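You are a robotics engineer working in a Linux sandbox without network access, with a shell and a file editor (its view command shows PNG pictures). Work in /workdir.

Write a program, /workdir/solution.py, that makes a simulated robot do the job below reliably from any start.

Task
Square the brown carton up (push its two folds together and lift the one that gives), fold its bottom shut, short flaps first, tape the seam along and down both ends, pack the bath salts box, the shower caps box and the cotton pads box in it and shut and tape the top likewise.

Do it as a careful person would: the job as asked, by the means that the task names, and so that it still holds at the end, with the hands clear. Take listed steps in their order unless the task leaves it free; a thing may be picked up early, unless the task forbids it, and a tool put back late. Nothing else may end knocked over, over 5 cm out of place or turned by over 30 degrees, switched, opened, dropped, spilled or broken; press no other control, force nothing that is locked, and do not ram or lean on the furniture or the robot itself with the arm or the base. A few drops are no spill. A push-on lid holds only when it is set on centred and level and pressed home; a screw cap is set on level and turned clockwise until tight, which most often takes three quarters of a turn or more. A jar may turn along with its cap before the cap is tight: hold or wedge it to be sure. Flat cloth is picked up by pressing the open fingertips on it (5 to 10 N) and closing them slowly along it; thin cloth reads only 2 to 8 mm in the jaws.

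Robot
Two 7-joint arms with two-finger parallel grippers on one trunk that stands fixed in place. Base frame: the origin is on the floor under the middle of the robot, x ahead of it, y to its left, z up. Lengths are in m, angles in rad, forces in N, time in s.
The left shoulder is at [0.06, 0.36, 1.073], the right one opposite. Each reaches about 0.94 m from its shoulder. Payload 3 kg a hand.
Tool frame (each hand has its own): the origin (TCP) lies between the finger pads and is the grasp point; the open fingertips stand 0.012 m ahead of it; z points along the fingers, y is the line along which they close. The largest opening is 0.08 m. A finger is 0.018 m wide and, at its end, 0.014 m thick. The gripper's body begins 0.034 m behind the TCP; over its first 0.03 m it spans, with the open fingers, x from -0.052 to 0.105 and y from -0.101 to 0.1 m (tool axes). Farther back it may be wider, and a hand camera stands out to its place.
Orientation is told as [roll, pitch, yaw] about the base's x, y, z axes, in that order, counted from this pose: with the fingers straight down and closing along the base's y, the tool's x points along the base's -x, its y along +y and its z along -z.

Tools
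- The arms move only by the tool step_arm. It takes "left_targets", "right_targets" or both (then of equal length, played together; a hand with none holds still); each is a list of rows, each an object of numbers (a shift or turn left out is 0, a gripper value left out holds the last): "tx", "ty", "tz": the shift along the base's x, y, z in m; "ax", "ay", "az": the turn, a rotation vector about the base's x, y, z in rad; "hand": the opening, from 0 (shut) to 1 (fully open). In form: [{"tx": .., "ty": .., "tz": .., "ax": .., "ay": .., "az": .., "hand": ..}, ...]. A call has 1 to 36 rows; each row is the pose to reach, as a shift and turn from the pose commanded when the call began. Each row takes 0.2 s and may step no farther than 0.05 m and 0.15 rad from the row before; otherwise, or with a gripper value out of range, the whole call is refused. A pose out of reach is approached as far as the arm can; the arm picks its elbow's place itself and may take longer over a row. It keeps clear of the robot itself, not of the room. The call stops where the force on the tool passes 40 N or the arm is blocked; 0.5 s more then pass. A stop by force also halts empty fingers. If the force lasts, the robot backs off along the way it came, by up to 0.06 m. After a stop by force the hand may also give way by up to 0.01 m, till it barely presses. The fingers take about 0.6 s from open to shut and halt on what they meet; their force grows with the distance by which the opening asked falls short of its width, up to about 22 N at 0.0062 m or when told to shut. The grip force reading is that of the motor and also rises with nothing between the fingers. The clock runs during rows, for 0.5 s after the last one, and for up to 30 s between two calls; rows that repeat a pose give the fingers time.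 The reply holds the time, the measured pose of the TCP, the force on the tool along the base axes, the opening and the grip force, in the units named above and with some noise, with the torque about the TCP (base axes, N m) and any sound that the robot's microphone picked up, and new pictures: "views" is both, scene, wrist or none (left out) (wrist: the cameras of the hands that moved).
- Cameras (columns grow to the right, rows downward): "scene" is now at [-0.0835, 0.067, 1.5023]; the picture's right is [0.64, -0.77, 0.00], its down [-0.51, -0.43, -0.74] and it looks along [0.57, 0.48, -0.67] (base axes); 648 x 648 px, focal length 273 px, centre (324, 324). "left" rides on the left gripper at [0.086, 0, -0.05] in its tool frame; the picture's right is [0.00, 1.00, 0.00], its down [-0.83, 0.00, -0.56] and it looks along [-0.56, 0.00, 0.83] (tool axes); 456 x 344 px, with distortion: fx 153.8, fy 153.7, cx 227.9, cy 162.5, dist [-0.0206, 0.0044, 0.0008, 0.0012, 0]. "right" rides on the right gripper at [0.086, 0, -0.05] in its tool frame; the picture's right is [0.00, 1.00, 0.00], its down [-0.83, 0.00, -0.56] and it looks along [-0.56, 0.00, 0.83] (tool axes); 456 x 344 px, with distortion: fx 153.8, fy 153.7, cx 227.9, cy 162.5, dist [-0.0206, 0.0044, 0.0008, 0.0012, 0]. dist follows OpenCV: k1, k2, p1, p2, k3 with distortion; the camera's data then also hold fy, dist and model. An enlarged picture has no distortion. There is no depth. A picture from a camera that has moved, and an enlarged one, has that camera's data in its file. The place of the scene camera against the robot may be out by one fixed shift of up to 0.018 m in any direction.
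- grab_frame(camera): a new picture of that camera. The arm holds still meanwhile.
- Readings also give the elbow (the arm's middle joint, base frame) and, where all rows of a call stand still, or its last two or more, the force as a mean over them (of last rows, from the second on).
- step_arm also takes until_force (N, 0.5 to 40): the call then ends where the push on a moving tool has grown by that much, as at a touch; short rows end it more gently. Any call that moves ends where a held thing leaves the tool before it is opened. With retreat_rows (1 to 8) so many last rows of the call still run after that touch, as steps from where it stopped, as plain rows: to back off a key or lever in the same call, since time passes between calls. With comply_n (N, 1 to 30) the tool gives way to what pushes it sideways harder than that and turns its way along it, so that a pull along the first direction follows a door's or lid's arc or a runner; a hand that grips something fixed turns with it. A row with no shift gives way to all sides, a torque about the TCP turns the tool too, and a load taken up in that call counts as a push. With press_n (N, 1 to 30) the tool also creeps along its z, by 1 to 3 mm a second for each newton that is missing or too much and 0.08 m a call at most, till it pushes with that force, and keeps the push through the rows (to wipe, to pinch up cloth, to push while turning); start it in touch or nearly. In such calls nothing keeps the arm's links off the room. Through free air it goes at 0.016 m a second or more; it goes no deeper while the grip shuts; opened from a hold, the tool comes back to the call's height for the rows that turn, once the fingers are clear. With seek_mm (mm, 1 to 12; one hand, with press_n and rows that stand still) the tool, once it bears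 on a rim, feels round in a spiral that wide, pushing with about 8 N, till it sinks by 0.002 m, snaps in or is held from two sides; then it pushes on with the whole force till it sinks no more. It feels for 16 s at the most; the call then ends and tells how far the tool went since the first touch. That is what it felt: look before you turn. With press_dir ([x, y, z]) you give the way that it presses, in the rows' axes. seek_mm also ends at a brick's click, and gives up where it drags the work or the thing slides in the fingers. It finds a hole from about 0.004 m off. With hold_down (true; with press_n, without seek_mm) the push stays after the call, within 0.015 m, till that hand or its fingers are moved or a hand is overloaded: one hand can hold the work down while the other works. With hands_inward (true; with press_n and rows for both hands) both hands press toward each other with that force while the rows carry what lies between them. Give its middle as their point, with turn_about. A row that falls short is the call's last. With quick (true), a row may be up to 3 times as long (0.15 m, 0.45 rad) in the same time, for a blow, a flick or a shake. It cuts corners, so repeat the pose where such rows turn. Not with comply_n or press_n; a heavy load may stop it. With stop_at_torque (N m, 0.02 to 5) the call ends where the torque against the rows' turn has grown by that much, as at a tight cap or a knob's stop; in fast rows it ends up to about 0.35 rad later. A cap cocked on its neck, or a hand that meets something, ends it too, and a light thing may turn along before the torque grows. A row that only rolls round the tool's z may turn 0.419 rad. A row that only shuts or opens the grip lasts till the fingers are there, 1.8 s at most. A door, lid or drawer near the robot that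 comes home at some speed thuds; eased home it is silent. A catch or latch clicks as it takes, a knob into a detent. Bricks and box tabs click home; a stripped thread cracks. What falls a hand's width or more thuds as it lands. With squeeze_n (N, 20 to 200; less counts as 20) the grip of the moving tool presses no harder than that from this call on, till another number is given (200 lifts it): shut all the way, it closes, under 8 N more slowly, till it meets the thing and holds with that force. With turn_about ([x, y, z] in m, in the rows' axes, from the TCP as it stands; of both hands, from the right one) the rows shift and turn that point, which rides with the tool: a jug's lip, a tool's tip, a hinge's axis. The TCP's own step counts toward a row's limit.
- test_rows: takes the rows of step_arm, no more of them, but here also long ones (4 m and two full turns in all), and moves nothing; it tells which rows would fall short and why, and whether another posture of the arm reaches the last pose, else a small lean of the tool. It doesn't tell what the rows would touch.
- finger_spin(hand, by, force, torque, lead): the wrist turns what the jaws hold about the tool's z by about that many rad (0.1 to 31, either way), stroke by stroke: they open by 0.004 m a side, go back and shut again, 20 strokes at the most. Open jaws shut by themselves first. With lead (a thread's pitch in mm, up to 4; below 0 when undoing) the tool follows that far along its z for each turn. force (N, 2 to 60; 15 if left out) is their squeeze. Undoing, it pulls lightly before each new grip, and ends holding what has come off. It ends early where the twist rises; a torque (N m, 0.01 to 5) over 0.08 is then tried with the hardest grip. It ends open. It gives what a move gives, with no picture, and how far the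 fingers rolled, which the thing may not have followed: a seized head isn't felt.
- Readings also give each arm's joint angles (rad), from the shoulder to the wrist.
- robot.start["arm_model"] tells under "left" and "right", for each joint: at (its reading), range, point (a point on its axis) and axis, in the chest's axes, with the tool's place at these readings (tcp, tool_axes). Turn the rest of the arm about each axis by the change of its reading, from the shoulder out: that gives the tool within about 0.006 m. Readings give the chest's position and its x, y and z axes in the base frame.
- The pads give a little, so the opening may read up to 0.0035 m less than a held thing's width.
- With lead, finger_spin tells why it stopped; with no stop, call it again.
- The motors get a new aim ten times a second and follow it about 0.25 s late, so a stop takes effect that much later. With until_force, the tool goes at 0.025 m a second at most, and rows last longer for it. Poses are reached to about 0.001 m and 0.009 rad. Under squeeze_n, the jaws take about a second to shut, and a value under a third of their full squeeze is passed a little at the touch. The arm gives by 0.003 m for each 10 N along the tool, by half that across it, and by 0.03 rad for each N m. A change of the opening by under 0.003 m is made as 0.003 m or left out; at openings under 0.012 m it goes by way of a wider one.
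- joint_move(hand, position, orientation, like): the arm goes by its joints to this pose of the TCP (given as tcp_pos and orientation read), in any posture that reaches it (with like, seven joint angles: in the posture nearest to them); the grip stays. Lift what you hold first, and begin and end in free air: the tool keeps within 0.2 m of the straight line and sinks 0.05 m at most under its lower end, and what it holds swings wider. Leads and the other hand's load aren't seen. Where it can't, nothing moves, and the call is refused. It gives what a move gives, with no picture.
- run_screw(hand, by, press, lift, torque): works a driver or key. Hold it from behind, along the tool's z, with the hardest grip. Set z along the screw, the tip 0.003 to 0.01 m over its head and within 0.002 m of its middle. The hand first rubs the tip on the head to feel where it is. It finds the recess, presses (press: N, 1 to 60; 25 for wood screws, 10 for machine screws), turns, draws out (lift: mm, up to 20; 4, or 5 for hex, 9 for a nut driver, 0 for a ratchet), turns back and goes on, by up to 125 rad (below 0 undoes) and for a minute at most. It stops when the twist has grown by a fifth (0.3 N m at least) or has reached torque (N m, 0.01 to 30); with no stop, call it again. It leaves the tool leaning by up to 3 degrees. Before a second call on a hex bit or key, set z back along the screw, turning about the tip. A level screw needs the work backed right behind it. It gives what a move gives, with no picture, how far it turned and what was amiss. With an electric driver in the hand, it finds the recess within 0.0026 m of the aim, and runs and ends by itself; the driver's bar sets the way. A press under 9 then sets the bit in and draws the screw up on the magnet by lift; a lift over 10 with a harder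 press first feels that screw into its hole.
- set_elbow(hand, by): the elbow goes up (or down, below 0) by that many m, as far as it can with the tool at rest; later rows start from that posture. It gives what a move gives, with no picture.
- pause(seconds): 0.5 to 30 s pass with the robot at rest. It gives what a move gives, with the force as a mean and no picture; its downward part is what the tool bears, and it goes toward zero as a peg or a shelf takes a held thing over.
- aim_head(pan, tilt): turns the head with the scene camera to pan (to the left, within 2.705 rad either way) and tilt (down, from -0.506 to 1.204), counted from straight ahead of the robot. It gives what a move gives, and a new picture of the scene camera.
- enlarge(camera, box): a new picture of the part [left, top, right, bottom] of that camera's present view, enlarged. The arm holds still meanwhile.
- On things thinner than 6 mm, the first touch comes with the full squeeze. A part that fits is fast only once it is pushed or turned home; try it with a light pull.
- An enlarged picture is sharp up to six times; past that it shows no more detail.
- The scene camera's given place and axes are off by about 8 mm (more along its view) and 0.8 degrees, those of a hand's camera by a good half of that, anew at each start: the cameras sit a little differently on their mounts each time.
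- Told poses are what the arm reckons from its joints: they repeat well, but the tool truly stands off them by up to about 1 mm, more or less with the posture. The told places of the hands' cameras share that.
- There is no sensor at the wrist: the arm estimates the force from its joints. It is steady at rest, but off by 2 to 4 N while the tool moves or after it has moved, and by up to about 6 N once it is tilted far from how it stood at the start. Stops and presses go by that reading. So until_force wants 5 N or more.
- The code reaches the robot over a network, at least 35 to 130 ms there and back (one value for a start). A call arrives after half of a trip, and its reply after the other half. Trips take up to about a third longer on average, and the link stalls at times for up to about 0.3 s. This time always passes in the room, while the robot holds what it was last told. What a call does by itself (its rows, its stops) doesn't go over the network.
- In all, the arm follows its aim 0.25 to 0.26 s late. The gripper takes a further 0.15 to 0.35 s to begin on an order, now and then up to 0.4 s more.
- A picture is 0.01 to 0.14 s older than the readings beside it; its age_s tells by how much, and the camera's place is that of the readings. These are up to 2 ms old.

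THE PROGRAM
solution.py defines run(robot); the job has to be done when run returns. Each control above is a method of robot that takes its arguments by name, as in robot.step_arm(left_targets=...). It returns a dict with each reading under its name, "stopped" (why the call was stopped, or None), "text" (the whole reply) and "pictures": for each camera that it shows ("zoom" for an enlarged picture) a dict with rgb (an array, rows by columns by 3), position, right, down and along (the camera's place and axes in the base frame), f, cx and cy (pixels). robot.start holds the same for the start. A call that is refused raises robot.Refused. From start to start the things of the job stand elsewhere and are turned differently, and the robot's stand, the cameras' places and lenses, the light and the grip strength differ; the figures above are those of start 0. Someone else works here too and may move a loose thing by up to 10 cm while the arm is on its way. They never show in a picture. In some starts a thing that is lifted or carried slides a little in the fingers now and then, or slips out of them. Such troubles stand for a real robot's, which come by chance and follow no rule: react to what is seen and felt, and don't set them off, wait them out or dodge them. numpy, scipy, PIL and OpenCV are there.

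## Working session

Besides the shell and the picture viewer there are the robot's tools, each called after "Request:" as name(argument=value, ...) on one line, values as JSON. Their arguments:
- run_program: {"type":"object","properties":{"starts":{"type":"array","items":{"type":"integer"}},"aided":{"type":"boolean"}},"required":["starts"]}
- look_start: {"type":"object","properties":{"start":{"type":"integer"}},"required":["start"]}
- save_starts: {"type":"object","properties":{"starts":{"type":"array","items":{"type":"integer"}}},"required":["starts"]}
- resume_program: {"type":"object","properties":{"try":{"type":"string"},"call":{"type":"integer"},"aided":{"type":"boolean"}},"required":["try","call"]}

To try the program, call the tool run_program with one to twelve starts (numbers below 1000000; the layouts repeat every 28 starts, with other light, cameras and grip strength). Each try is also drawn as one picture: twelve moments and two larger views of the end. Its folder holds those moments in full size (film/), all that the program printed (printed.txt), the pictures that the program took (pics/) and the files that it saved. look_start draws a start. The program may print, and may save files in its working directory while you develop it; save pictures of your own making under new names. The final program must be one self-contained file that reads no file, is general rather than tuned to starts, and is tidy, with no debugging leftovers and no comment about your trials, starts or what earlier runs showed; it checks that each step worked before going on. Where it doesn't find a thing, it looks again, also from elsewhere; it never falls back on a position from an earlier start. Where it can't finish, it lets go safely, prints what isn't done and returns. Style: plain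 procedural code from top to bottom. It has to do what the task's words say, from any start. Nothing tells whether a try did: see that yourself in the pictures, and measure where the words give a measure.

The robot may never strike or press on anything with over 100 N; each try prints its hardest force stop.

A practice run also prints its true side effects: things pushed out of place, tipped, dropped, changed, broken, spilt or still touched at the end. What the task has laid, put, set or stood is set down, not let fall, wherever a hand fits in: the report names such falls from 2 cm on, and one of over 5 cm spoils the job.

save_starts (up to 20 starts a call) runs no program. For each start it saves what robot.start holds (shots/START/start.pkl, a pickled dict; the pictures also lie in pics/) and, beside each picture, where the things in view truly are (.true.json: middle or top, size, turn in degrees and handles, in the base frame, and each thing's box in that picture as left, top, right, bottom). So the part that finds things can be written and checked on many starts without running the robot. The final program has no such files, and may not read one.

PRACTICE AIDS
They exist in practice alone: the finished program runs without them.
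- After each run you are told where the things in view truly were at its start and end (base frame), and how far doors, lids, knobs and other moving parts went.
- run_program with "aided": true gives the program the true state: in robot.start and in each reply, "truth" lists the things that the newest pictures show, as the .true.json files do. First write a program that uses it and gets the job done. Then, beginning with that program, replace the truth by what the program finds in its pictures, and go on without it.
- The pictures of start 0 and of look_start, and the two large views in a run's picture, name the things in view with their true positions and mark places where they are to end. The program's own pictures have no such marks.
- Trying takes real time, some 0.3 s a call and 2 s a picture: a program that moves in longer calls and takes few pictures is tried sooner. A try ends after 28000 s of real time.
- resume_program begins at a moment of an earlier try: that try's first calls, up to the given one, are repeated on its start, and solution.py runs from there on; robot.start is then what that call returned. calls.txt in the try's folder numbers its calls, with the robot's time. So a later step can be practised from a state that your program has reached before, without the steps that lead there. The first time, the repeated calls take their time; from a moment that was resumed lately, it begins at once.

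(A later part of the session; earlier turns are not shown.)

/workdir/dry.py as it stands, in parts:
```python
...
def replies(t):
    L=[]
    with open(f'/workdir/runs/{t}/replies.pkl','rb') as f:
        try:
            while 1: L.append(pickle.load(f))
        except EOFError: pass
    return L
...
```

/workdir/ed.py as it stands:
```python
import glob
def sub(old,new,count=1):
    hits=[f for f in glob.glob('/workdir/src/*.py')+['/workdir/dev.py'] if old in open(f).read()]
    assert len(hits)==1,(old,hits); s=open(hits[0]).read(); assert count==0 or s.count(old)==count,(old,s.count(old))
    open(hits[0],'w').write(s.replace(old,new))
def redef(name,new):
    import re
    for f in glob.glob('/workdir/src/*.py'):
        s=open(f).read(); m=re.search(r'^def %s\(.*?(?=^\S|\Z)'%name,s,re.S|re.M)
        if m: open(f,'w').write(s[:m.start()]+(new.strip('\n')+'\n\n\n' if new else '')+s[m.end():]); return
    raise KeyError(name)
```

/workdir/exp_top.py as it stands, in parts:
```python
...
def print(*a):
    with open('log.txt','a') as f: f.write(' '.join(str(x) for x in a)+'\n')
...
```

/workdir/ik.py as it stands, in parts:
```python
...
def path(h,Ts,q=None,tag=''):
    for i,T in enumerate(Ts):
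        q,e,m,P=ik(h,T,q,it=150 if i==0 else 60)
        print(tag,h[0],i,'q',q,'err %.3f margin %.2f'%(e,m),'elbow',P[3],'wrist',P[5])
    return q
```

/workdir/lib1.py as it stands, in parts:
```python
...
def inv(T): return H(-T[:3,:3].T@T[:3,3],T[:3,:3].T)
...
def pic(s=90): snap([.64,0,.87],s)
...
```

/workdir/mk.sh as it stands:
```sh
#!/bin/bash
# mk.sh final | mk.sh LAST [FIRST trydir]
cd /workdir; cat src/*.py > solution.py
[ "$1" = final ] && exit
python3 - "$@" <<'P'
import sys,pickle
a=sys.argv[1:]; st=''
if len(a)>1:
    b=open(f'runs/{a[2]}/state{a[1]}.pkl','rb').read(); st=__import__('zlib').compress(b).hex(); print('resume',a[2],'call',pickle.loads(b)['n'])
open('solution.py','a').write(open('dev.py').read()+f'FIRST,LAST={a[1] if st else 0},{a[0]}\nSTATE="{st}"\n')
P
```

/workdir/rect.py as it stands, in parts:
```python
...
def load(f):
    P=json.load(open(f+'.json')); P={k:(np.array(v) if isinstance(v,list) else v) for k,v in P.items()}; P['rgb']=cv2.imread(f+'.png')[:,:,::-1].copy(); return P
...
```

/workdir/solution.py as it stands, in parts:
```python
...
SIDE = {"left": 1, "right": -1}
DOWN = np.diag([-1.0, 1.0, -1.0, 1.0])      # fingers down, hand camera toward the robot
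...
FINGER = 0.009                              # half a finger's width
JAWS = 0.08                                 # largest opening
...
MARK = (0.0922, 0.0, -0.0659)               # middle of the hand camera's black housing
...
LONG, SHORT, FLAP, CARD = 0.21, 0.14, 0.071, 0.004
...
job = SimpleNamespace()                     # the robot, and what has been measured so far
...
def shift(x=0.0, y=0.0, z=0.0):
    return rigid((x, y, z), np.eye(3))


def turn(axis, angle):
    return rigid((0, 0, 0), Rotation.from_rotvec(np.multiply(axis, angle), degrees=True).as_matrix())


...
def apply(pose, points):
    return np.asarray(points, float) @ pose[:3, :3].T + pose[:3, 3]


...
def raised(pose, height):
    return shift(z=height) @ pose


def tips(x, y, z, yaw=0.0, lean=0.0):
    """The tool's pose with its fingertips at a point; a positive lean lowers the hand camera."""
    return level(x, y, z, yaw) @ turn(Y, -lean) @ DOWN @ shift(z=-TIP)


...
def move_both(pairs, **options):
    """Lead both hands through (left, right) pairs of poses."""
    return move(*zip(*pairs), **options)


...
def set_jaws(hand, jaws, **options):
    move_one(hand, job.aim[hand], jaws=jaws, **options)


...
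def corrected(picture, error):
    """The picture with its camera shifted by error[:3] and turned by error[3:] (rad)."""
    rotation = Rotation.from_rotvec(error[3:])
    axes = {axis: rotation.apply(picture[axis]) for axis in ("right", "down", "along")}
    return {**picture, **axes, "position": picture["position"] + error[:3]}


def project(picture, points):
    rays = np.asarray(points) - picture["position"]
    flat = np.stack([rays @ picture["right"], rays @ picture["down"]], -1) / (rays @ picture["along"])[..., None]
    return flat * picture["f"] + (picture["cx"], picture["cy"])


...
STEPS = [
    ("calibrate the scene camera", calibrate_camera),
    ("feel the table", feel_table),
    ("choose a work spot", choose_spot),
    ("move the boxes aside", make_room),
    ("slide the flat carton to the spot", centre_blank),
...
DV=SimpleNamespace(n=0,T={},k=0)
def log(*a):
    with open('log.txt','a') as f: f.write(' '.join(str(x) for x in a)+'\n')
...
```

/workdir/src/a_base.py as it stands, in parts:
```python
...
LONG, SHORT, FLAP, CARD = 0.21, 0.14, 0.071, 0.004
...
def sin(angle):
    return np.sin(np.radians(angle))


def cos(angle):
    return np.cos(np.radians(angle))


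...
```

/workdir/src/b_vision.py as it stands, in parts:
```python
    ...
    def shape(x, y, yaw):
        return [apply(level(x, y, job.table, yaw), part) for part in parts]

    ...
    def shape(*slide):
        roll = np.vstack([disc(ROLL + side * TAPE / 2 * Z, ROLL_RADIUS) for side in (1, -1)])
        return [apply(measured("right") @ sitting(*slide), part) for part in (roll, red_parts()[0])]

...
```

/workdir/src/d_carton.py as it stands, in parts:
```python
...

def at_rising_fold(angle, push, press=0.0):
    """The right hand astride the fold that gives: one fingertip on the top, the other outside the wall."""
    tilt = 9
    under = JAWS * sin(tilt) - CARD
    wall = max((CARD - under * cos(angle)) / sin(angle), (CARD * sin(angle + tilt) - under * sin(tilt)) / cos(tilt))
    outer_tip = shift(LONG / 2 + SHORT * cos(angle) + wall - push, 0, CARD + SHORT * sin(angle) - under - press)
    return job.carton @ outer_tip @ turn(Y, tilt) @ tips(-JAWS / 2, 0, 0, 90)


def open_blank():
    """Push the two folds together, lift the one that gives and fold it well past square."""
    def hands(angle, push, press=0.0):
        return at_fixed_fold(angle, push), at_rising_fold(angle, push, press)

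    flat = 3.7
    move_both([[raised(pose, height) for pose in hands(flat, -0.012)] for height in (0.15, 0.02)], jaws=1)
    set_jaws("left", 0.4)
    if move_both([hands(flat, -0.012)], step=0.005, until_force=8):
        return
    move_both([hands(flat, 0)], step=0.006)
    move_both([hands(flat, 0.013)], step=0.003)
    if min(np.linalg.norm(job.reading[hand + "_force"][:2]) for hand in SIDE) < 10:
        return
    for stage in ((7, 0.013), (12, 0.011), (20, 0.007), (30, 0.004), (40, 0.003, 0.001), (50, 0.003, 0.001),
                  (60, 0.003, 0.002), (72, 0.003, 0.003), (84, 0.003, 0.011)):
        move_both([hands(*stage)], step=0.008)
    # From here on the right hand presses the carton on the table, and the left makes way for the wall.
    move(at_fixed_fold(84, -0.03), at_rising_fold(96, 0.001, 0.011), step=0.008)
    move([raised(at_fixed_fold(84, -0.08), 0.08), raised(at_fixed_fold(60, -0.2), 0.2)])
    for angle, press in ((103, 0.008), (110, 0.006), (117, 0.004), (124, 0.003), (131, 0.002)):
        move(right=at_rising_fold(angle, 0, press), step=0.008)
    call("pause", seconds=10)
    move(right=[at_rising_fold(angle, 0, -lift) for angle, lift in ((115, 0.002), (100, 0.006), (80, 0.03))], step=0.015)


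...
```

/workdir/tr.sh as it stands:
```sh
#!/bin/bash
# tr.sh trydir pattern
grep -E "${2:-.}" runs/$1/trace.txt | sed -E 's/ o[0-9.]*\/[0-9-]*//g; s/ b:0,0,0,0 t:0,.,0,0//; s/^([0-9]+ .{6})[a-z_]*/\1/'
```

Request:
resume_program(try="044_start4", call=88, aided=true)

```text
start 4: the program ran to its end; ended at 157 s after 13 calls; force stops 1, the hardest at 43 N; side effects: none; picture: runs/046_start4/film.png
truly, at the start (base frame, m): bath salts box middle [0.608, -0.108, 0.757], turned -98.0 degrees; brown carton inside top [0.637, -0.318, 0.806], turned -115.0 degrees; shower caps box middle [0.728, -0.003, 0.748], turned 4.0 degrees; cotton pads box middle [0.849, -0.218, 0.759], turned 169.0 degrees; brown carton back bottom flap middle [0.539, -0.427, 0.743], turned to 0.0 degrees (shut 90.0, open 0.0); brown carton right bottom flap middle [0.528, -0.46, 0.737], turned to -0.0 degrees (shut 90.0, open 0.0); brown carton front bottom flap middle [0.599, -0.3, 0.734], turned to 0.0 degrees (shut 90.0, open 0.0); brown carton back wall middle [0.615, -0.463, 0.743], turned to 178.0 degrees (shut 90.0, open 0.0); brown carton left bottom flap middle [0.617, -0.27, 0.741], turned to 0.0 degrees (shut 90.0, open 0.0); brown carton left wall middle [0.69, -0.304, 0.741], turned to 2.0 degrees (shut 90.0, open 0.0); brown carton back top flap middle [0.691, -0.498, 0.743], turned to 0.0 degrees (shut 90.0, open 0.0); brown carton left top flap middle [0.762, -0.338, 0.741], turned to 0.0 degrees (shut 90.0, open 0.0)
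truly, at the end (base frame, m): brown carton middle [0.628, -0.074, 0.734], turned -99.0 degrees; bath salts box middle [0.601, 0.246, 0.757], turned -8.0 degrees; brown carton inside top [0.586, -0.067, 0.806], turned -99.0 degrees; shower caps box middle [0.709, 0.226, 0.748], turned -8.0 degrees; cotton pads box middle [0.815, 0.196, 0.759], turned 172.0 degrees; brown carton left wall middle [0.633, -0.039, 0.741], turned to 2.0 degrees (shut 90.0, open 0.0); brown carton left top flap middle [0.712, -0.052, 0.741], turned to -0.7 degrees (shut 90.0, open 0.0); brown carton left bottom flap middle [0.555, -0.026, 0.74], turned to 0.2 degrees (shut 90.0, open 0.0); brown carton back wall middle [0.605, -0.212, 0.743], turned to 178.0 degrees (shut 90.0, open 0.0); brown carton front top flap middle [0.71, -0.088, 0.735], turned to 0.7 degrees (shut 90.0, open 0.0); brown carton back top flap middle [0.687, -0.226, 0.743], turned to 0.3 degrees (shut 90.0, open 0.0); brown carton right bottom flap middle [0.52, -0.233, 0.737], turned to 0.1 degrees (shut 90.0, open 0.0); brown carton front bottom flap middle [0.545, -0.06, 0.734], turned to 0.1 degrees (shut 90.0, open 0.0); brown carton back bottom flap middle [0.522, -0.198, 0.743], turned to 0.3 degrees (shut 90.0, open 0.0); leaflet middle [0.981, -0.49, 0.865], turned -105.0 degrees
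truly, parts that move: brown carton back bottom flap turns from 90 (shut) to 0 (open) degrees: 0 at the start, 0 to 0.3 on the way, 0.3 at the end; brown carton right bottom flap turns from 90 (shut) to 0 (open) degrees: -0 at the start, -0 to 0.1 on the way, 0.1 at the end; brown carton front bottom flap turns from 90 (shut) to 0 (open) degrees: 0 at the start, 0 to 0.1 on the way, 0.1 at the end; brown carton back wall turns from 90 (shut) to 0 (open) degrees: 178 at the start, 178 to 178 on the way, 178 at the end; brown carton left bottom flap turns from 90 (shut) to 0 (open) degrees: 0 at the start, 0 to 0.2 on the way, 0.2 at the end; brown carton left wall turns from 90 (shut) to 0 (open) degrees: 2 at the start, 2 to 2 on the way, 2 at the end; brown carton back top flap turns from 90 (shut) to 0 (open) degrees: 0 at the start, 0 to 0.3 on the way, 0.3 at the end; brown carton left top flap turns from 90 (shut) to 0 (open) degrees: 0 at the start, -0.7 to 0 on the way, -0.7 at the end
```

```bash
cd /workdir && cat runs/046_start4/log.txt; ./tr.sh 046_start4 | head -30
```

```text
== 5 square the carton up @88 t138
   [100] stopped in row 2 (right hand): the force on the tool passed its limit at 43 N
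FAIL @100 Trouble('stopped in row 2 (right hand): the force on the tool passed its limit at 43 N (the readings are from after the stop); the commanded pose is now the measured one') [('square_up', 711), ('open_blank', 698), ('move_both', 193), ('move', 182)] w178 b:0,0,0,0 t:0,-,0,0 [0.288, 0.853, 0.195, 1.721, 0.103, 0.527, -1.4] [0.351, 0.351, -0.169, 2.239, 0.335, 0.538, 0.077]
89 open_b:688 L(648,37,766) f(0,-2,2) R(590,-303,775) f(1,0,3) w178
90 open_b:689 L(647,37,766) f(1,-3,1) R(590,-304,774) f(1,-1,3) w178
91 open_b:690 L(647,36,746) f(1,-1,2) R(590,-304,754) f(1,-1,4) w178
92 open_b:692 L(645,24,746) f(2,0,1) R(592,-292,754) f(1,-2,2) w178
93 open_b:693 L(648,24,746) f(4,25,5) R(594,-291,755) f(-4,-28,1) w178
94 open_b:698 L(648,24,746) f(5,25,5) R(594,-290,763) f(-3,-26,-1) w178
95 open_b:698 L(648,25,746) f(4,21,4) R(594,-290,775) f(-2,-21,0) w178
96 open_b:698 L(648,27,746) f(5,16,3) R(594,-286,794) f(0,-18,2) w178
97 open_b:698 L(648,30,746) f(3,14,4) R(596,-280,816) f(-3,-18,2) w178
98 open_b:698 L(649,36,746) f(5,18,-1) R(598,-271,836) f(-4,-25,4) w178
99 open_b:698 L(650,43,746) f(4,27,1) R(601,-260,855) f(-6,-39,10) w178
100 open_b:698 L(650,43,746) f(1,0,0) R(601,-258,855) f(0,-1,1) w178
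```

```bash
cd /workdir && ./mk.sh 5 5 044_start4 && cat >> solution.py <<'E'
def experiment():
    C=job.carton
    def L(push,lean,h): return C@tips(push-LONG/2,0,h,0,lean)@shift(FINGER)
    def Rp(push,tilt,h): return C@shift(LONG/2+SHORT-push,0,h)@turn(Y,tilt)@tips(-JAWS/2,0,0,90)
    def Rs(push,lean,h): return C@tips(LONG/2+SHORT-push,0,h,180,lean)@shift(FINGER)
    for R,jaw,vs in ((Rp,1,((9,.0045),(9,.007),(9,.009),(9,.011),(6,.0065))),(Rs,.4,((0,.004),(-4,.004),(10,.007),(10,.009)))):
        move_both([[raised(L(-.01,0,.003),h),raised(R(-.01,*vs[0]),h)] for h in (.1,.02)],jaws=.4); set_jaws('right',jaw)
        for lv in ((0,.0025),(8,.0037)):
            for rv in vs:
                out=[]
                for push in (.003,.006,.009,.013,.016):
                    move_both([(L(-.004,*lv),R(-.004,*rv))]*2+[(L(push,*lv),R(push,*rv))]*2+[(L(push,*lv),raised(R(push,*rv),.011))],step=.005)
                    w=DV.T['back wall']['now']; out.append('%d:%.0f'%(np.linalg.norm(job.reading['left_force'][:2]),180-w))
                    move_both([(L(push,*lv),R(push,*rv))]*2+[(L(-.004,*lv),R(-.004,*rv))],step=.007)
                    if w<176: break
                log(R.__name__,rv,'L',lv,out,'rest %.1f'%(180-DV.T['back wall']['now']))
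        move_both([[raised(job.aim[h],.1) for h in SIDE]])
STEPS[5]=('exp',experiment)
E
```

```text
resume 044_start4 call 88
```

Request:
resume_program(try="044_start4", call=88, aided=true)

```text
start 4: the program ran to its end; ended at 376 s after 124 calls; force stops 0; side effects: none; picture: runs/047_start4/film.png
truly, at the start (base frame, m): bath salts box middle [0.608, -0.108, 0.757], turned -98.0 degrees; brown carton inside top [0.637, -0.318, 0.806], turned -115.0 degrees; shower caps box middle [0.728, -0.003, 0.748], turned 4.0 degrees; cotton pads box middle [0.849, -0.218, 0.759], turned 169.0 degrees; brown carton back bottom flap middle [0.539, -0.427, 0.743], turned to 0.0 degrees (shut 90.0, open 0.0); brown carton right bottom flap middle [0.528, -0.46, 0.737], turned to -0.0 degrees (shut 90.0, open 0.0); brown carton front bottom flap middle [0.599, -0.3, 0.734], turned to 0.0 degrees (shut 90.0, open 0.0); brown carton back wall middle [0.615, -0.463, 0.743], turned to 178.0 degrees (shut 90.0, open 0.0); brown carton left bottom flap middle [0.617, -0.27, 0.741], turned to 0.0 degrees (shut 90.0, open 0.0); brown carton left wall middle [0.69, -0.304, 0.741], turned to 2.0 degrees (shut 90.0, open 0.0); brown carton back top flap middle [0.691, -0.498, 0.743], turned to 0.0 degrees (shut 90.0, open 0.0); brown carton left top flap middle [0.762, -0.338, 0.741], turned to 0.0 degrees (shut 90.0, open 0.0)
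truly, at the end (base frame, m): brown carton middle [0.618, -0.087, 0.734], turned -99.0 degrees; bath salts box middle [0.601, 0.246, 0.757], turned -8.0 degrees; brown carton inside top [0.577, -0.08, 0.806], turned -99.0 degrees; shower caps box middle [0.709, 0.226, 0.748], turned -8.0 degrees; cotton pads box middle [0.815, 0.196, 0.759], turned 172.0 degrees; brown carton left wall middle [0.624, -0.052, 0.741], turned to 2.0 degrees (shut 90.0, open 0.0); brown carton right wall middle [0.59, -0.26, 0.737], turned to 2.0 degrees (shut 90.0, open 0.0); brown carton left top flap middle [0.703, -0.065, 0.741], turned to 0.0 degrees (shut 90.0, open 0.0); brown carton right top flap middle [0.669, -0.272, 0.737], turned to 0.0 degrees (shut 90.0, open 0.0); brown carton left bottom flap middle [0.545, -0.039, 0.741], turned to 0.0 degrees (shut 90.0, open 0.0); brown carton back wall middle [0.596, -0.225, 0.743], turned to 178.0 degrees (shut 90.0, open 0.0); brown carton right bottom flap middle [0.511, -0.247, 0.737], turned to -0.0 degrees (shut 90.0, open 0.0); brown carton back top flap middle [0.678, -0.238, 0.743], turned to 0.0 degrees (shut 90.0, open 0.0); brown carton front top flap middle [0.701, -0.1, 0.734], turned to 0.1 degrees (shut 90.0, open 0.0); brown carton back bottom flap middle [0.513, -0.211, 0.743], turned to 0.0 degrees (shut 90.0, open 0.0); brown carton front bottom flap middle [0.536, -0.073, 0.734], turned to 0.0 degrees (shut 90.0, open 0.0)
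truly, parts that move: brown carton back bottom flap turns from 90 (shut) to 0 (open) degrees: 0 at the start, 0 to 0 on the way, 0 at the end; brown carton right bottom flap turns from 90 (shut) to 0 (open) degrees: -0 at the start, -0 to -0 on the way, -0 at the end; brown carton front bottom flap turns from 90 (shut) to 0 (open) degrees: 0 at the start, 0 to 0.1 on the way, 0 at the end; brown carton back wall turns from 90 (shut) to 0 (open) degrees: 178 at the start, 173 to 178 on the way, 178 at the end; brown carton left bottom flap turns from 90 (shut) to 0 (open) degrees: 0 at the start, 0 to 0 on the way, 0 at the end; brown carton left wall turns from 90 (shut) to 0 (open) degrees: 2 at the start, 2 to 7 on the way, 2 at the end; brown carton back top flap turns from 90 (shut) to 0 (open) degrees: 0 at the start, 0 to 0 on the way, 0 at the end; brown carton left top flap turns from 90 (shut) to 0 (open) degrees: 0 at the start, 0 to 0 on the way, 0 at the end
```

```bash
cd /workdir && cat runs/047_start4/log.txt
```

```text
== 5 exp @88 t138
Rp (9, 0.0045) L (0, 0.0025) ['7:2', '12:2', '17:2', '23:2', '28:2'] rest 2.0
Rp (9, 0.007) L (0, 0.0025) ['5:2', '10:2', '17:2', '23:7'] rest 2.0
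Rp (9, 0.009) L (0, 0.0025) ['5:2', '10:5'] rest 2.0
Rp (9, 0.011) L (0, 0.0025) ['5:2', '11:2', '16:6'] rest 2.0
Rp (6, 0.0065) L (0, 0.0025) ['6:2', '10:2', '17:2', '25:7'] rest 2.0
Rp (9, 0.0045) L (8, 0.0037) ['5:2', '9:2', '16:2', '22:2', '27:2'] rest 2.0
Rp (9, 0.007) L (8, 0.0037) ['5:2', '10:2', '16:2', '23:7'] rest 2.0
Rp (9, 0.009) L (8, 0.0037) ['5:2', '11:6'] rest 2.0
Rp (9, 0.011) L (8, 0.0037) ['5:2', '11:2', '15:7'] rest 2.0
Rp (6, 0.0065) L (8, 0.0037) ['5:2', '10:2', '18:2', '25:7'] rest 2.0
Rs (0, 0.004) L (0, 0.0025) ['5:2', '12:2', '18:2', '23:6'] rest 2.0
Rs (-4, 0.004) L (0, 0.0025) ['4:2', '11:2', '17:6'] rest 2.0
Rs (10, 0.007) L (0, 0.0025) ['5:2', '10:2', '17:6'] rest 2.0
Rs (10, 0.009) L (0, 0.0025) ['5:2', '11:6'] rest 2.0
Rs (0, 0.004) L (8, 0.0037) ['4:2', '10:2', '16:2', '26:6'] rest 2.0
Rs (-4, 0.004) L (8, 0.0037) ['6:2', '11:2', '17:6'] rest 2.0
Rs (10, 0.007) L (8, 0.0037) ['4:2', '10:6'] rest 2.0
Rs (10, 0.009) L (8, 0.0037) ['3:2', '10:7'] rest 2.0
== END @212 t376 w178 b:0,0,0,0 t:0,-,0,0
```

```bash
cd /workdir
python3 - <<'E'
from ed import *
redef('at_rising_fold','''
def at_rising_fold(angle, push, press=0.0):
    """The open right hand with one fingertip's edge in the fold that gives and the other on the top panel."""
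    fold = shift(LONG / 2 + SHORT * cos(angle) - push, 0, CARD + SHORT * sin(angle) - press)
    return job.carton @ fold @ turn(Y, np.interp(angle, (20, 60), (9, 3))) @ tips(-JAWS / 2, 0, 0, 90)
''')
sub("flat = 3.7","flat = 2.4")
E
./mk.sh 5 5 044_start4
```

```text
resume 044_start4 call 88
```

Request:
resume_program(try="044_start4", call=88, aided=true)

```text
start 4: the program ran to its end; ended at 186 s after 25 calls; force stops 0; side effects: none; picture: runs/048_start4/film.png
truly, at the start (base frame, m): bath salts box middle [0.608, -0.108, 0.757], turned -98.0 degrees; brown carton inside top [0.637, -0.318, 0.806], turned -115.0 degrees; shower caps box middle [0.728, -0.003, 0.748], turned 4.0 degrees; cotton pads box middle [0.849, -0.218, 0.759], turned 169.0 degrees; brown carton back bottom flap middle [0.539, -0.427, 0.743], turned to 0.0 degrees (shut 90.0, open 0.0); brown carton right bottom flap middle [0.528, -0.46, 0.737], turned to -0.0 degrees (shut 90.0, open 0.0); brown carton front bottom flap middle [0.599, -0.3, 0.734], turned to 0.0 degrees (shut 90.0, open 0.0); brown carton back wall middle [0.615, -0.463, 0.743], turned to 178.0 degrees (shut 90.0, open 0.0); brown carton left bottom flap middle [0.617, -0.27, 0.741], turned to 0.0 degrees (shut 90.0, open 0.0); brown carton left wall middle [0.69, -0.304, 0.741], turned to 2.0 degrees (shut 90.0, open 0.0); brown carton back top flap middle [0.691, -0.498, 0.743], turned to 0.0 degrees (shut 90.0, open 0.0); brown carton left top flap middle [0.762, -0.338, 0.741], turned to 0.0 degrees (shut 90.0, open 0.0)
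truly, at the end (base frame, m): brown carton middle [0.625, -0.09, 0.734], turned -99.0 degrees; bath salts box middle [0.601, 0.246, 0.757], turned -8.0 degrees; brown carton inside top [0.583, -0.084, 0.806], turned -99.0 degrees; shower caps box middle [0.709, 0.226, 0.748], turned -8.0 degrees; cotton pads box middle [0.815, 0.196, 0.759], turned 172.0 degrees; brown carton right bottom flap middle [0.528, -0.184, 0.806], turned to -0.0 degrees (shut 90.0, open 0.0); brown carton left bottom flap middle [0.563, 0.027, 0.806], turned to 0.0 degrees (shut 90.0, open 0.0); brown carton right wall middle [0.607, -0.197, 0.806], turned to 89.0 degrees (shut 90.0, open 0.0); brown carton left wall middle [0.642, 0.014, 0.806], turned to 89.0 degrees (shut 90.0, open 0.0); brown carton back bottom flap middle [0.542, -0.079, 0.878], turned to 0.0 degrees (shut 90.0, open 0.0); brown carton right top flap middle [0.686, -0.21, 0.806], turned to -0.0 degrees (shut 90.0, open 0.0); brown carton left top flap middle [0.721, 0.001, 0.806], turned to 0.0 degrees (shut 90.0, open 0.0); brown carton back wall middle [0.624, -0.093, 0.878], turned to 91.0 degrees (shut 90.0, open 0.0)
truly, parts that move: brown carton back bottom flap turns from 90 (shut) to 0 (open) degrees: 0 at the start, 0 to 0 on the way, 0 at the end; brown carton right bottom flap turns from 90 (shut) to 0 (open) degrees: -0 at the start, -0 to -0 on the way, -0 at the end; brown carton front bottom flap turns from 90 (shut) to 0 (open) degrees: 0 at the start, 0 to 0.1 on the way, 0.1 at the end; brown carton back wall turns from 90 (shut) to 0 (open) degrees: 178 at the start, 47.3 to 178 on the way, 91 at the end; brown carton left bottom flap turns from 90 (shut) to 0 (open) degrees: 0 at the start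, 0 to 0 on the way, 0 at the end; brown carton left wall turns from 90 (shut) to 0 (open) degrees: 2 at the start, 2 to 132.7 on the way, 89 at the end; brown carton back top flap turns from 90 (shut) to 0 (open) degrees: 0 at the start, 0 to 0 on the way, 0 at the end; brown carton left top flap turns from 90 (shut) to 0 (open) degrees: 0 at the start, 0 to 0 on the way, 0 at the end
```

```bash
cd /workdir && cat runs/048_start4/log.txt; ./tr.sh 048_start4 | head -30 | tail -n +5
```

```text
== 5 square the carton up @88 t138
113 CARTON (627,-91) -99 q0.97 [89.] err(2,-1) -0.1 w91 b:0,0,0,0 t:0,0,0,0
== END @113 t186 w91 b:0,0,0,0 t:0,0,0,0
93 open_b:690 L(647,24,746) f(4,24,4) R(594,-292,760) f(-4,-25,2) w178
94 open_b:695 L(647,24,746) f(4,22,4) R(594,-290,772) f(-2,-24,0) w173
95 open_b:695 L(647,24,746) f(4,19,3) R(595,-288,784) f(-1,-18,1) w168
96 open_b:695 L(647,25,746) f(3,13,2) R(595,-283,803) f(1,-11,2) w160
97 open_b:695 L(646,26,746) f(2,6,1) R(596,-273,824) f(-1,-8,2) w150
98 open_b:695 L(647,28,746) f(2,6,-1) R(599,-259,841) f(0,-4,2) w140
99 open_b:695 L(646,28,747) f(2,3,-1) R(602,-242,858) f(-1,-7,2) w129
100 open_b:695 L(647,30,747) f(1,4,-2) R(606,-221,872) f(1,-8,6) w119
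101 open_b:695 L(647,31,747) f(0,6,-3) R(610,-194,885) f(-2,-7,9) w106
102 open_b:695 L(647,32,748) f(1,4,-4) R(615,-164,891) f(-4,-4,24) w93
103 open_b:697 L(652,62,749) f(0,-2,1) R(620,-136,889) f(0,0,20) w84
104 open_b:698 L(679,228,949) f(1,-1,0) R(620,-135,889) f(1,0,20) w83
105 open_b:700 L(678,228,949) f(1,-2,0) R(622,-120,887) f(0,2,17) w77
106 open_b:700 L(679,228,949) f(1,-2,0) R(625,-104,882) f(2,0,14) w70
107 open_b:700 L(679,228,949) f(1,-2,0) R(627,-89,876) f(1,0,10) w63
108 open_b:700 L(679,228,949) f(1,-2,0) R(629,-75,866) f(2,2,8) w55
109 open_b:700 L(679,228,949) f(1,-2,0) R(631,-61,855) f(0,-1,4) w47
110 open_b:701 L(679,228,949) f(1,-2,0) R(631,-61,855) f(0,-1,3) w47
111 open_b:702 L(679,227,949) f(1,-1,0) R(612,-177,918) f(1,0,0) w91
112 stand_:210 L(548,306,1084) f(2,-1,0) R(442,-446,1084) f(1,1,1) w91
```

```bash
cd /workdir && for s in 14 4 27 15; do echo == $s; grep -E "spot " runs/044_start$s/log.txt | grep cam; grep "err" runs/044_start$s/log.txt | awk '{n=$2; for(i=1;i<=NF;i++) if($i ~ /^err/) printf "%s%s%s ", substr(n,1,2), "", substr($i,4)}'; echo; done; python3 - <<'E'
import json,glob,numpy as np
for s in range(28):
    T={}
    for f in glob.glob(f'shots/{s}/pics/*.true.json')+glob.glob(f'shots/{s}/*.true.json'):
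        d=json.load(open(f)); d=d if isinstance(d,list) else d.get('things',d)
        for t in d: T[t['name']]=t
    if s==0: print(T.get('leaflet'))
    l=T.get('leaflet'); print(s,l and (np.round(l['centre'][:2],2).tolist(),round(l['yaw'])),end='; ')
E
```

```text
== 14
spot (630,0,731) 0 cam (4,3,-13,-11,-15,3) tint [-0.102 -0.241]
ca(-3,1) ca(4,0) ta(1,1) ba(1,0) sh(1,1) co(2,1) ba(1,0) ba(2,1) co(1,1) co(2,2) sh(1,1) sh(1,1) ca(4,1) ca(3,1) CA(2,1) CA(5,0) CA(4,0) CA(5,1) CA(5,0) ta(1,1) ta(0,1) CA(5,1) CA(6,0) CA(2,1) ba(2,1) CA(2,0) sh(1,1) CA(2,0) co(1,2) CA(2,0) CA(6,0) CA(4,0) CA(4,1) CA(2,1) CA(4,1) ta(0,1) ta(0,1) CA(4,1) 
== 4
spot (624,-88,732) -8 cam (9,15,-24,-4,12,2) tint [-0.201 -0.248]
ca(-4,4) ca(3,-1) ta(0,1) ba(2,0) sh(1,-1) co(1,-1) ba(2,0) ba(1,1) sh(1,-1) sh(1,3) co(1,0) co(1,-1) co(2,1) ca(2,-1) ca(2,-2) ca(2,0) 
== 27
spot (609,163,731) 15 cam (-2,-3,-2,10,8,0) tint [-0.201 -0.2  ]
ca(-4,1) ca(2,1) ta(0,0) ba(1,1) sh(2,1) co(1,1) co(1,1) co(1,1) ba(1,0) ba(1,-1) ca(2,1) ca(2,0) 
== 15
spot (690,0,742) 0 cam (-2,-6,-13,-4,0,3) tint [-0.081 -0.224]
ca(6,-1) ca(4,0) ta(2,1) ba(4,1) sh(4,0) co(5,1) sh(3,0) sh(4,2) ba(4,1) ba(3,2) co(5,1) 
None
0 None; 1 None; 2 None; 3 ([0.99, -0.16], -92); 4 None; 5 None; 6 None; 7 ([0.95, -0.15], -96); 8 ([0.9, -0.26], -96); 9 None; 10 None; 11 None; 12 ([0.99, -0.22], -93); 13 None; 14 None; 15 None; 16 None; 17 None; 18 None; 19 None; 20 None; 21 None; 22 None; 23 None; 24 None; 25 None; 26 None; 27 ([0.99, 0.14], -75); 
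```

```bash
cd /workdir && sed -n '/== 6/,$p' runs/044_start14/log.txt | cut -c1-150; cat plan.py | head -30
```

```text
== 6 stand it bottom up @93 t140
101 CARTON (634,-1) -89 q0.96 [  1.   2.   0. -11.   2.] err(5,0) 1.1 w90 b:0,0,0,0 t:0,0,1,0
== 7 fold the bottom's short flaps @101 t160
107 CARTON (635,-4) -89 q0.95 [  1.  70.  70. -11.  -2.] err(4,0) 0.3 w90 b:90,87,0,0 t:0,0,1,0
115 CARTON (632,2) 0 q0.94 [ 3. 71. 68.  2.  1.] err(5,1) 0.5 w93 b:90,87,0,0 t:0,0,0,0
== 8 fold the bottom's long flaps @115 t199
121 CARTON (632,2) 0 q0.94 [ 2. 82. 77. 50. 40.] err(5,0) -0.3 w93 b:89,88,49,49 t:0,0,1,0
== 9 tape the bottom @121 t220
122 tape g (762,-448) 25 q0.98 err(1,1) -0.0 z0.4
124 tape g (761,-448) 25 q0.97 err(0,1) 0.1 z0.4
   [140] heard: rip
   [141] heard: rip
   [143] heard: rip, rip
   [146] heard: rip, rip, rip, rip
   [149] heard: rip, rip
   [151] heard: rip
   [152] heard: rip, rip
   [153] heard: snap
164 CARTON (635,3) 2 q0.94 [ 3. 90. 90. 86. 90.] err(5,1) -0.2 w93 b:90,88,90,90 t:0,0,1,1
== 10 turn the carton over @164 t330
   [170] touch
173 CARTON (644,-1) 0 q0.97 [-3.  5. -0.  2.  2.] err(6,0) 0.0 w93 b:90,88,90,90 t:0,0,0,1
== 11 pack the three boxes @173 t358
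180 CARTON (639,-1) 0 q0.96 [ -2.   2.  -0. -44. -46.] err(2,1) 0.3 w93 b:90,88,90,90 t:0,0,-46,-46
182 bath s (553,401) 1 q0.73 err(2,1) 0.6 z0.4
193 CARTON (640,-2) 0 q0.88 [ -2.   2.   0. -46. -44.] err(2,0) -0.4 w93 b:89,88,90,90 t:0,0,-46,-46
195 shower (504,301) 1 q0.69 err(1,1) 0.6 z0.4
206 CARTON (639,-1) 0 q0.84 [ -2.   2.  -1. -45. -45.] err(2,0) -0.3 w93 b:89,88,90,90 t:0,0,-46,-46
208 cotton (590,507) 0 q0.81 err(1,2) 0.4 z0.4
219 CARTON (639,-1) 0 q0.85 [ -2.   2.   3. -45. -45.] err(2,0) -0.2 w93 b:89,88,90,90 t:0,0,-46,-46
224 CARTON (643,-1) 0 q0.82 [-3.  5.  5. -5. -4.] err(6,0) -0.1 w93 b:89,88,90,90 t:0,0,-5,-5
== 12 fold the top's short flaps @224 t468
232 CARTON (634,5) -90 q0.93 [-2.  2.  0. -1.  4.] err(4,0) 0.2 w93 b:89,88,90,90 t:0,0,-5,-5
238 CARTON (634,6) -90 q0.95 [-2. 70. 70. -1. -8.] err(4,1) 0.3 w93 b:89,88,90,90 t:54,69,-5,-5
246 CARTON (633,1) 0 q0.79 [-0. 70. 70. -4. -4.] err(2,1) 0.0 w93 b:89,88,90,90 t:54,69,-5,-5
== 13 fold the top's long flaps @246 t523
257 CARTON (635,1) 0 q0.87 [-3. 82. 82. 54. 53.] err(4,1) 0.5 w93 b:89,88,90,90 t:88,88,52,50
== 14 tape the top @257 t556
258 tape g (762,-447) 25 q0.98 err(0,1) -0.4 z0.4
260 tape g (762,-447) 25 q0.98 err(0,1) -0.5 z0.4
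   [275] heard: rip
   [276] heard: rip
   [278] heard: rip
   [281] heard: rip, rip, rip, rip
   [284] heard: rip, rip
   [286] heard: rip
   [287] heard: rip, rip
   [288] heard: snap
299 CARTON (637,1) 1 q0.94 [-2. 91. 91. 91. 86.] err(4,1) -0.1 w93 b:89,88,90,90 t:89,88,90,90
== END @299 t664 w93 b:89,88,90,90 t:89,88,90,90
import sys,pickle,glob
from rect import load
exec(''.join(open(f).read() for f in sorted(glob.glob('/workdir/src/*.py'))))
ims=[]
for d in sys.argv[1:]:
    vars(job).update(pickle.load(open(d+'/state2.pkl','rb')))
    T=None
    with open(d+'/replies.pkl','rb') as f:
        for i in range(job.n+2): T=pickle.load(f)['truth']
    job.table=T['brown carton']['foot_top_z'][0]
    P=corrected(load(sorted(glob.glob(d+'/pics/*scene.png'))[4][:-4]),job.camera_error); look_round=lambda:P; map_table()
    t=T['red tape gun']; find_gun=lambda:level(*t['centre'],t['yaw'])
    im=sample(P,P['rgb'],table_grid()); im[job.inside==0]//=2
    try:
        choose_spot(); im[parking(job.spot,[])]=(160,160,40); txt='r%.2f b%d/%d'%(np.linalg.norm(job.spot[:2,3]),round(heading(job.spot)),round(heading(lengthwise())))
        px=lambda p:np.int32((p[...,1::-1]-(-1,.25))/.005)
        cv2.polylines(im,[cv2.convexHull(px(apply(job.spot@level(0,-.07,0,-90),block(BLANK))))],True,(255,0,0))
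    except Trouble as e: txt='none'
    print(d[9:],txt,end='; ')
    im=im[::-1,::-1][:,50:370].copy(); cv2.putText(im,d.split('start')[1]+' '+txt,(5,170),0,.6,(255,255,255),2); ims.append(im)
ims+=[ims[0]*0]*(-len(ims)%4)
cv2.imwrite('/workdir/pics/m.png',np.vstack([np.hstack(ims[i:i+4]) for i in range(0,len(ims),4)])[...,::-1])
```

```bash
cd /workdir && python3 - <<'E'
import cv2,numpy as np
ims=[cv2.imread(f'runs/044_start14/fit_{n}.jpg') for n in (173,299)]
print(ims[0].shape)
h=ims[0].shape[0]
cv2.imwrite('pics/m.png',np.hstack([cv2.resize(i[int(h*.15):int(h*.9),int(h*.22):int(h*.78)],None,fx=1.6,fy=1.6) for i in ims]))
E
```

```text
(648, 648, 3)
```

View /workdir/pics/m.png

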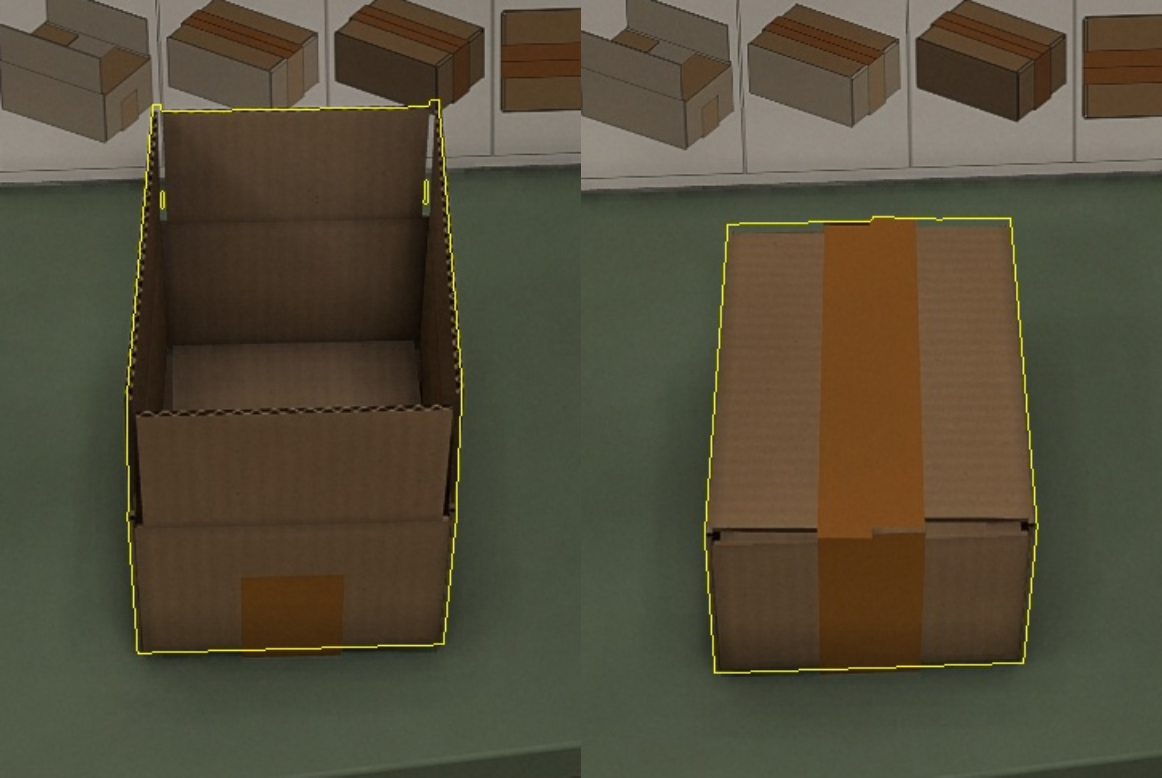

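```bash
cd /workdir && cat > /tmp/cov.py <<'E'
import glob,pickle,sys
sys.path.insert(0,'/workdir')
exec(''.join(open(f).read() for f in sorted(glob.glob('/workdir/src/*.py'))))
P=pickle.load(open('/workdir/runs/044_start14/state2.pkl','rb'))['overview']
def ground(pic,px,z=.735):
    d=pic['along']+pic['right']*(px[0]-pic['cx'])/pic['f']+pic['down']*(px[1]-pic['cy'])/pic['f']; return (pic['position']+d*(z-pic['position'][2])/d[2])[:2]
def ev(S):
    pts=np.array([apply(shift(x,y*s,z)@turn(X,-r*s)@turn(Z,60*s)@DOWN,MARK) for x,y,z,r in S for s in(1,-1)])
    dep=(pts-P['position'])@P['along']
    J=np.array([((project(corrected(P,e*1e-5),pts)-project(P,pts))*dep[:,None]/P['f']).ravel()/1e-5 for e in np.eye(6)]).T
    C=np.linalg.inv(J.T@J)*.5**2; o=[]
    for q in((.63,0),(.85,0),(.6,.4),(.75,-.45)):
        px=project(P,(*q,.735)); G=np.array([(ground(corrected(P,e*1e-5),px)-q)/1e-5 for e in np.eye(6)]).T; o.append(np.sqrt(np.diag(G@C@G.T)).round(2))
    print(o)
A=[(0.5, 0.22, 1.1, 0), (0.62, 0.25, 1.0, 45), (0.52, 0.22, 0.92, 30), (0.56, 0.48, 0.95, 30)]
ev(A); ev(A+[(.72,.5,.87,30)]); ev(A+[(.72,.5,.87,30),(.72,.2,.87,30)]); ev([(.4,.2,1.2,0),(.45,.2,.87,30),(.7,.2,.87,30),(.68,.5,.87,30),(.45,.55,.87,30)]); print(P['position'])
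E
python3 /tmp/cov.py; grep -n "for .* in" runs/042_start15/solution.py | tail -8 | cut -c1-250; cat /tmp/c2.py | head -40 | cut -c1-200
```

```text
[array([ 1.22, 15.53]), array([ 2.24, 22.7 ]), array([15.19,  4.35]), array([20.8 , 45.83])]
[array([0.58, 8.31]), array([ 1.08, 12.14]), array([8.24, 2.29]), array([10.98, 24.46])]
[array([0.45, 6.99]), array([ 0.84, 10.22]), array([6.99, 1.91]), array([ 9.16, 20.56])]
[array([0.4 , 5.38]), array([0.73, 7.86]), array([5.37, 1.51]), array([ 7.09, 15.88])]
[-0.05945155  0.00310725  1.4827694 ]
171:    for th in (20,45,70,96):
174:    both([[H([0,s*.06,.1])@T for s,T in zip((1,-1),lp(W,Hl,90))]],step=.02); sw('rest',W); pic()
181:    print(S['n'],tag,'roller',mm(ap(inv(W)@G,ROLLER)),'f',mm(force('right')@W[:3,:3]/1000),'tq',r['right_wrist_torque'],'o%.1f'%(r['right_opening']*1000),'gun',mm(ap(inv(G),g['centre'])),mm(ap(inv(G),g.get('handles',[[0,0,0]])[0])),'' if g.get('n
184:    return go(None,[lerp(A,B,(i+1)/n)@inv(K) for i in range(n)],**k)
189:    for x,y,z,yaw,tilt in ((.5,.22,1.05,60,0),(.5,.22,.87,60,0),(.7,.22,.87,60,0),(.7,.22,1.0,0,0),(.65,.22,.95,-80,0),(.65,.22,.95,0,35),(.65,.25,.95,60,45),(.72,.5,.87,60,0),(.5,.5,.87,60,0)):
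190:        P=[H([x,s*y,z],rv(-X*s*D(tilt))@rv(Z*s*D(yaw))@R0) for s in (1,-1)]
192:        for h in ('left','right'):
197:    near={n:snap(S['T'][n]['centre'] if 'carton' not in n else ap(cframe(),[.07,0,0]),70 if 'carton' in n else 54) for n in ('brown carton','red tape gun','bath salts box','shower caps box','cotton pads box')}
import pickle,numpy as np,cv2,sys,itertools
sys.path.insert(0,'/workdir')
from rect import *
from lib1 import rpy2R,H,inv,ap,rv,V,Y,D,lg
from builtins import print
from scipy.optimize import least_squares,minimize
for s in (0,3,6,9,15,20):
    r=pickle.load(open(f'shots/{s}/start.pkl','rb'))
    for h in ('left','right'):
        T=H(r[h+'_tcp_pos'],rpy2R(r[h+'_orientation'])); P=r['pictures'][h]
        print(s,ap(inv(T),P['position'])*1000,P['along']@T[:3,:3],end=' ')
    print()
C=np.array(list(itertools.product((-.5,.5),repeat=3)))
def fix(P,c):
    R=rv(c[3:6]); return dict(P,position=P['position']+c[:3],right=R@P['right'],down=R@P['down'],along=R@P['along'])
def mask(uv,shape,ss=4):
    m=np.zeros((shape[0]*ss,shape[1]*ss),np.uint8); cv2.fillConvexPoly(m,cv2.convexHull(np.round((uv*ss-.5)*16).astype(np.int32)),255,8,4)
    return cv2.resize(m,shape[::-1],interpolation=cv2.INTER_AREA).astype(np.float32)/255
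def find(P,T,cen,size):
    uv=project(P,ap(T@H(cen,rv(-Y*D(34.2))),C*size)); o=np.floor(uv.min(0))-8; sh=(np.ptp(uv,axis=0)+17).astype(int)
    m=mask(uv-o,(sh[1],sh[0])); k=m-cv2.GaussianBlur(m,(0,0),2.)
    g=np.log(P['rgb'].astype(np.float32).max(2)+8)
    s=-cv2.matchTemplate(g,k,cv2.TM_CCORR)/np.abs(k).sum()*2
    j,i=np.unravel_index(s.argmax(),s.shape)
    sub=lambda a,b,c:(a-c)/(2*(a-2*b+c))
    return project(P,ap(T,cen))+V(i+sub(*s[j,i-1:i+2]),j+sub(*s[j-1:j+2,i]))-o,s.max()
data={s:pickle.load(open(f'runs/042_start{s}/cal.pkl','rb')) for s in (6,9,15)}
cen=V(.094,0,-.063); size=V(.026,.026,.026); c={s:np.zeros(6) for s in data}
for it in range(3):
    obs={s:[find(fix(P,c[s]),T,cen,size) for h,T,P in data[s][0]] for s in data}
    def res(x): return np.concatenate([project(fix(P,x[3+6*i:9+6*i]),ap(T,x[:3]))-o[0] for i,s in enumerate(data) for (h,T,P),o in zip(data[s][0],obs[s])])
    q=least_squares(res,np.r_[cen,np.concatenate(list(c.values()))],loss='soft_l1',x_scale=.001); cen=q.x[:3]; c={s:q.x[3+6*i:9+6*i] for i,s in enumerate(data)}
    print('cen',cen*1000,'rms',np.sqrt(np.median(q.fun**2)),[x*1000 for x in c.values()])
    for a in range(3):
        L=size[a]+np.arange(-4,5)*.0005; sc=[np.mean([find(fix(P,c[9]),T,cen,np.where(np.arange(3)==a,l,size))[1] for h,T,P in data[9][0]]) for l in L]; size[a]=L[np.argmax(sc)]
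    print(size,max(sc))
print(np.round(q.fun.reshape(3,-1),1)); print([np.round([o[1] for o in obs[s]],2) for s in obs])
pickle.dump(c,open('/tmp/c.pkl','wb'))
```

```bash
cd /workdir && sed -i 's/    print(o)/    print(o, np.linalg.svd(J)[1].round(3))/' /tmp/cov.py && sed -i 's/^ev(A); /ev(A); print(np.array([apply(shift(x,y*s,z)@turn(X,-r*s)@turn(Z,60*s)@DOWN,MARK) for x,y,z,r in A for s in(1,-1)]).round(2).tolist(),P["right"],P["down"],P["along"]); /' /tmp/cov.py && python3 /tmp/cov.py
```

```text
[array([ 1.22, 15.53]), array([ 2.24, 22.7 ]), array([15.19,  4.35]), array([20.8 , 45.83])] [3.627 3.504 1.118 0.81  0.286 0.13 ]
[[0.45, 0.14, 1.17], [0.45, -0.14, 1.17], [0.57, 0.24, 1.1], [0.57, -0.24, 1.1], [0.47, 0.18, 1.02], [0.47, -0.18, 1.02], [0.51, 0.44, 1.05], [0.51, -0.44, 1.05]] [ 0.00232208 -0.99994189  0.01056612] [-0.70741657 -0.0091576  -0.70679694] [ 0.70685253 -0.00580701 -0.70739646]
[array([0.58, 8.31]), array([ 1.08, 12.14]), array([8.24, 2.29]), array([10.98, 24.46])] [4.201 3.998 1.334 1.049 0.424 0.246]
[array([0.45, 6.99]), array([ 0.84, 10.22]), array([6.99, 1.91]), array([ 9.16, 20.56])] [4.622 4.436 1.36  1.075 0.426 0.296]
[array([0.4 , 5.38]), array([0.73, 7.86]), array([5.37, 1.51]), array([ 7.09, 15.88])] [4.2   3.939 1.482 1.085 0.556 0.386]
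[-0.05945155  0.00310725  1.4827694 ]
```

```bash
cd /workdir && sed -i 's/,px)-q)/,px)-ground(P,px))/; s/print(np.array(\[apply.*P\["along"\]); //; s/print(o, .*/print(np.array(o).tolist())/' /tmp/cov.py && cat >> /tmp/cov.py <<'E'
ev([(.45,.22,1.15,0),(.48,.22,.87,30),(.7,.22,.87,0),(.68,.5,.87,0),(.48,.52,.87,30),(.62,.25,.95,45)])
E
python3 /tmp/cov.py; grep -ho "leaflet middle \[[^]]*\], turned [-0-9.]*" -r runs/*/printed.txt | sort | uniq | head; python3 - <<'E'
import pickle,glob,numpy as np
for d in sorted(glob.glob('/workdir/runs/04[1-4]*')):
    try:
        f=open(d+'/replies.pkl','rb'); T={}
        while 1: T=pickle.load(f)['truth']
    except Exception as e: pass
    if isinstance(T,dict) and 'leaflet' in T: print(d[-7:],np.round(T['leaflet']['centre'][:2],2),round(T['leaflet']['yaw']),end='; ')
E
ls runs | wc -l
```

```text
[[1.46, 0.34], [2.42, 0.54], [1.42, 0.54], [1.98, 0.83]]
[[0.7, 0.21], [1.17, 0.32], [0.71, 0.34], [0.99, 0.48]]
[[0.54, 0.2], [0.91, 0.3], [0.57, 0.32], [0.79, 0.44]]
[[0.47, 0.19], [0.78, 0.27], [0.5, 0.31], [0.69, 0.41]]
[-0.05945155  0.00310725  1.4827694 ]
[[0.47, 0.19], [0.81, 0.29], [0.51, 0.32], [0.71, 0.44]]
start14 [ 1.   -0.02] -86; start15 [ 1.06 -0.28] -109; start27 [0.99 0.14] -75; _start4 [ 0.98 -0.49] -105; start14 [ 1.   -0.02] -86; start15 [ 1.06 -0.28] -109; start27 [0.99 0.14] -75; _start4 [ 0.98 -0.49] -105; 54
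```

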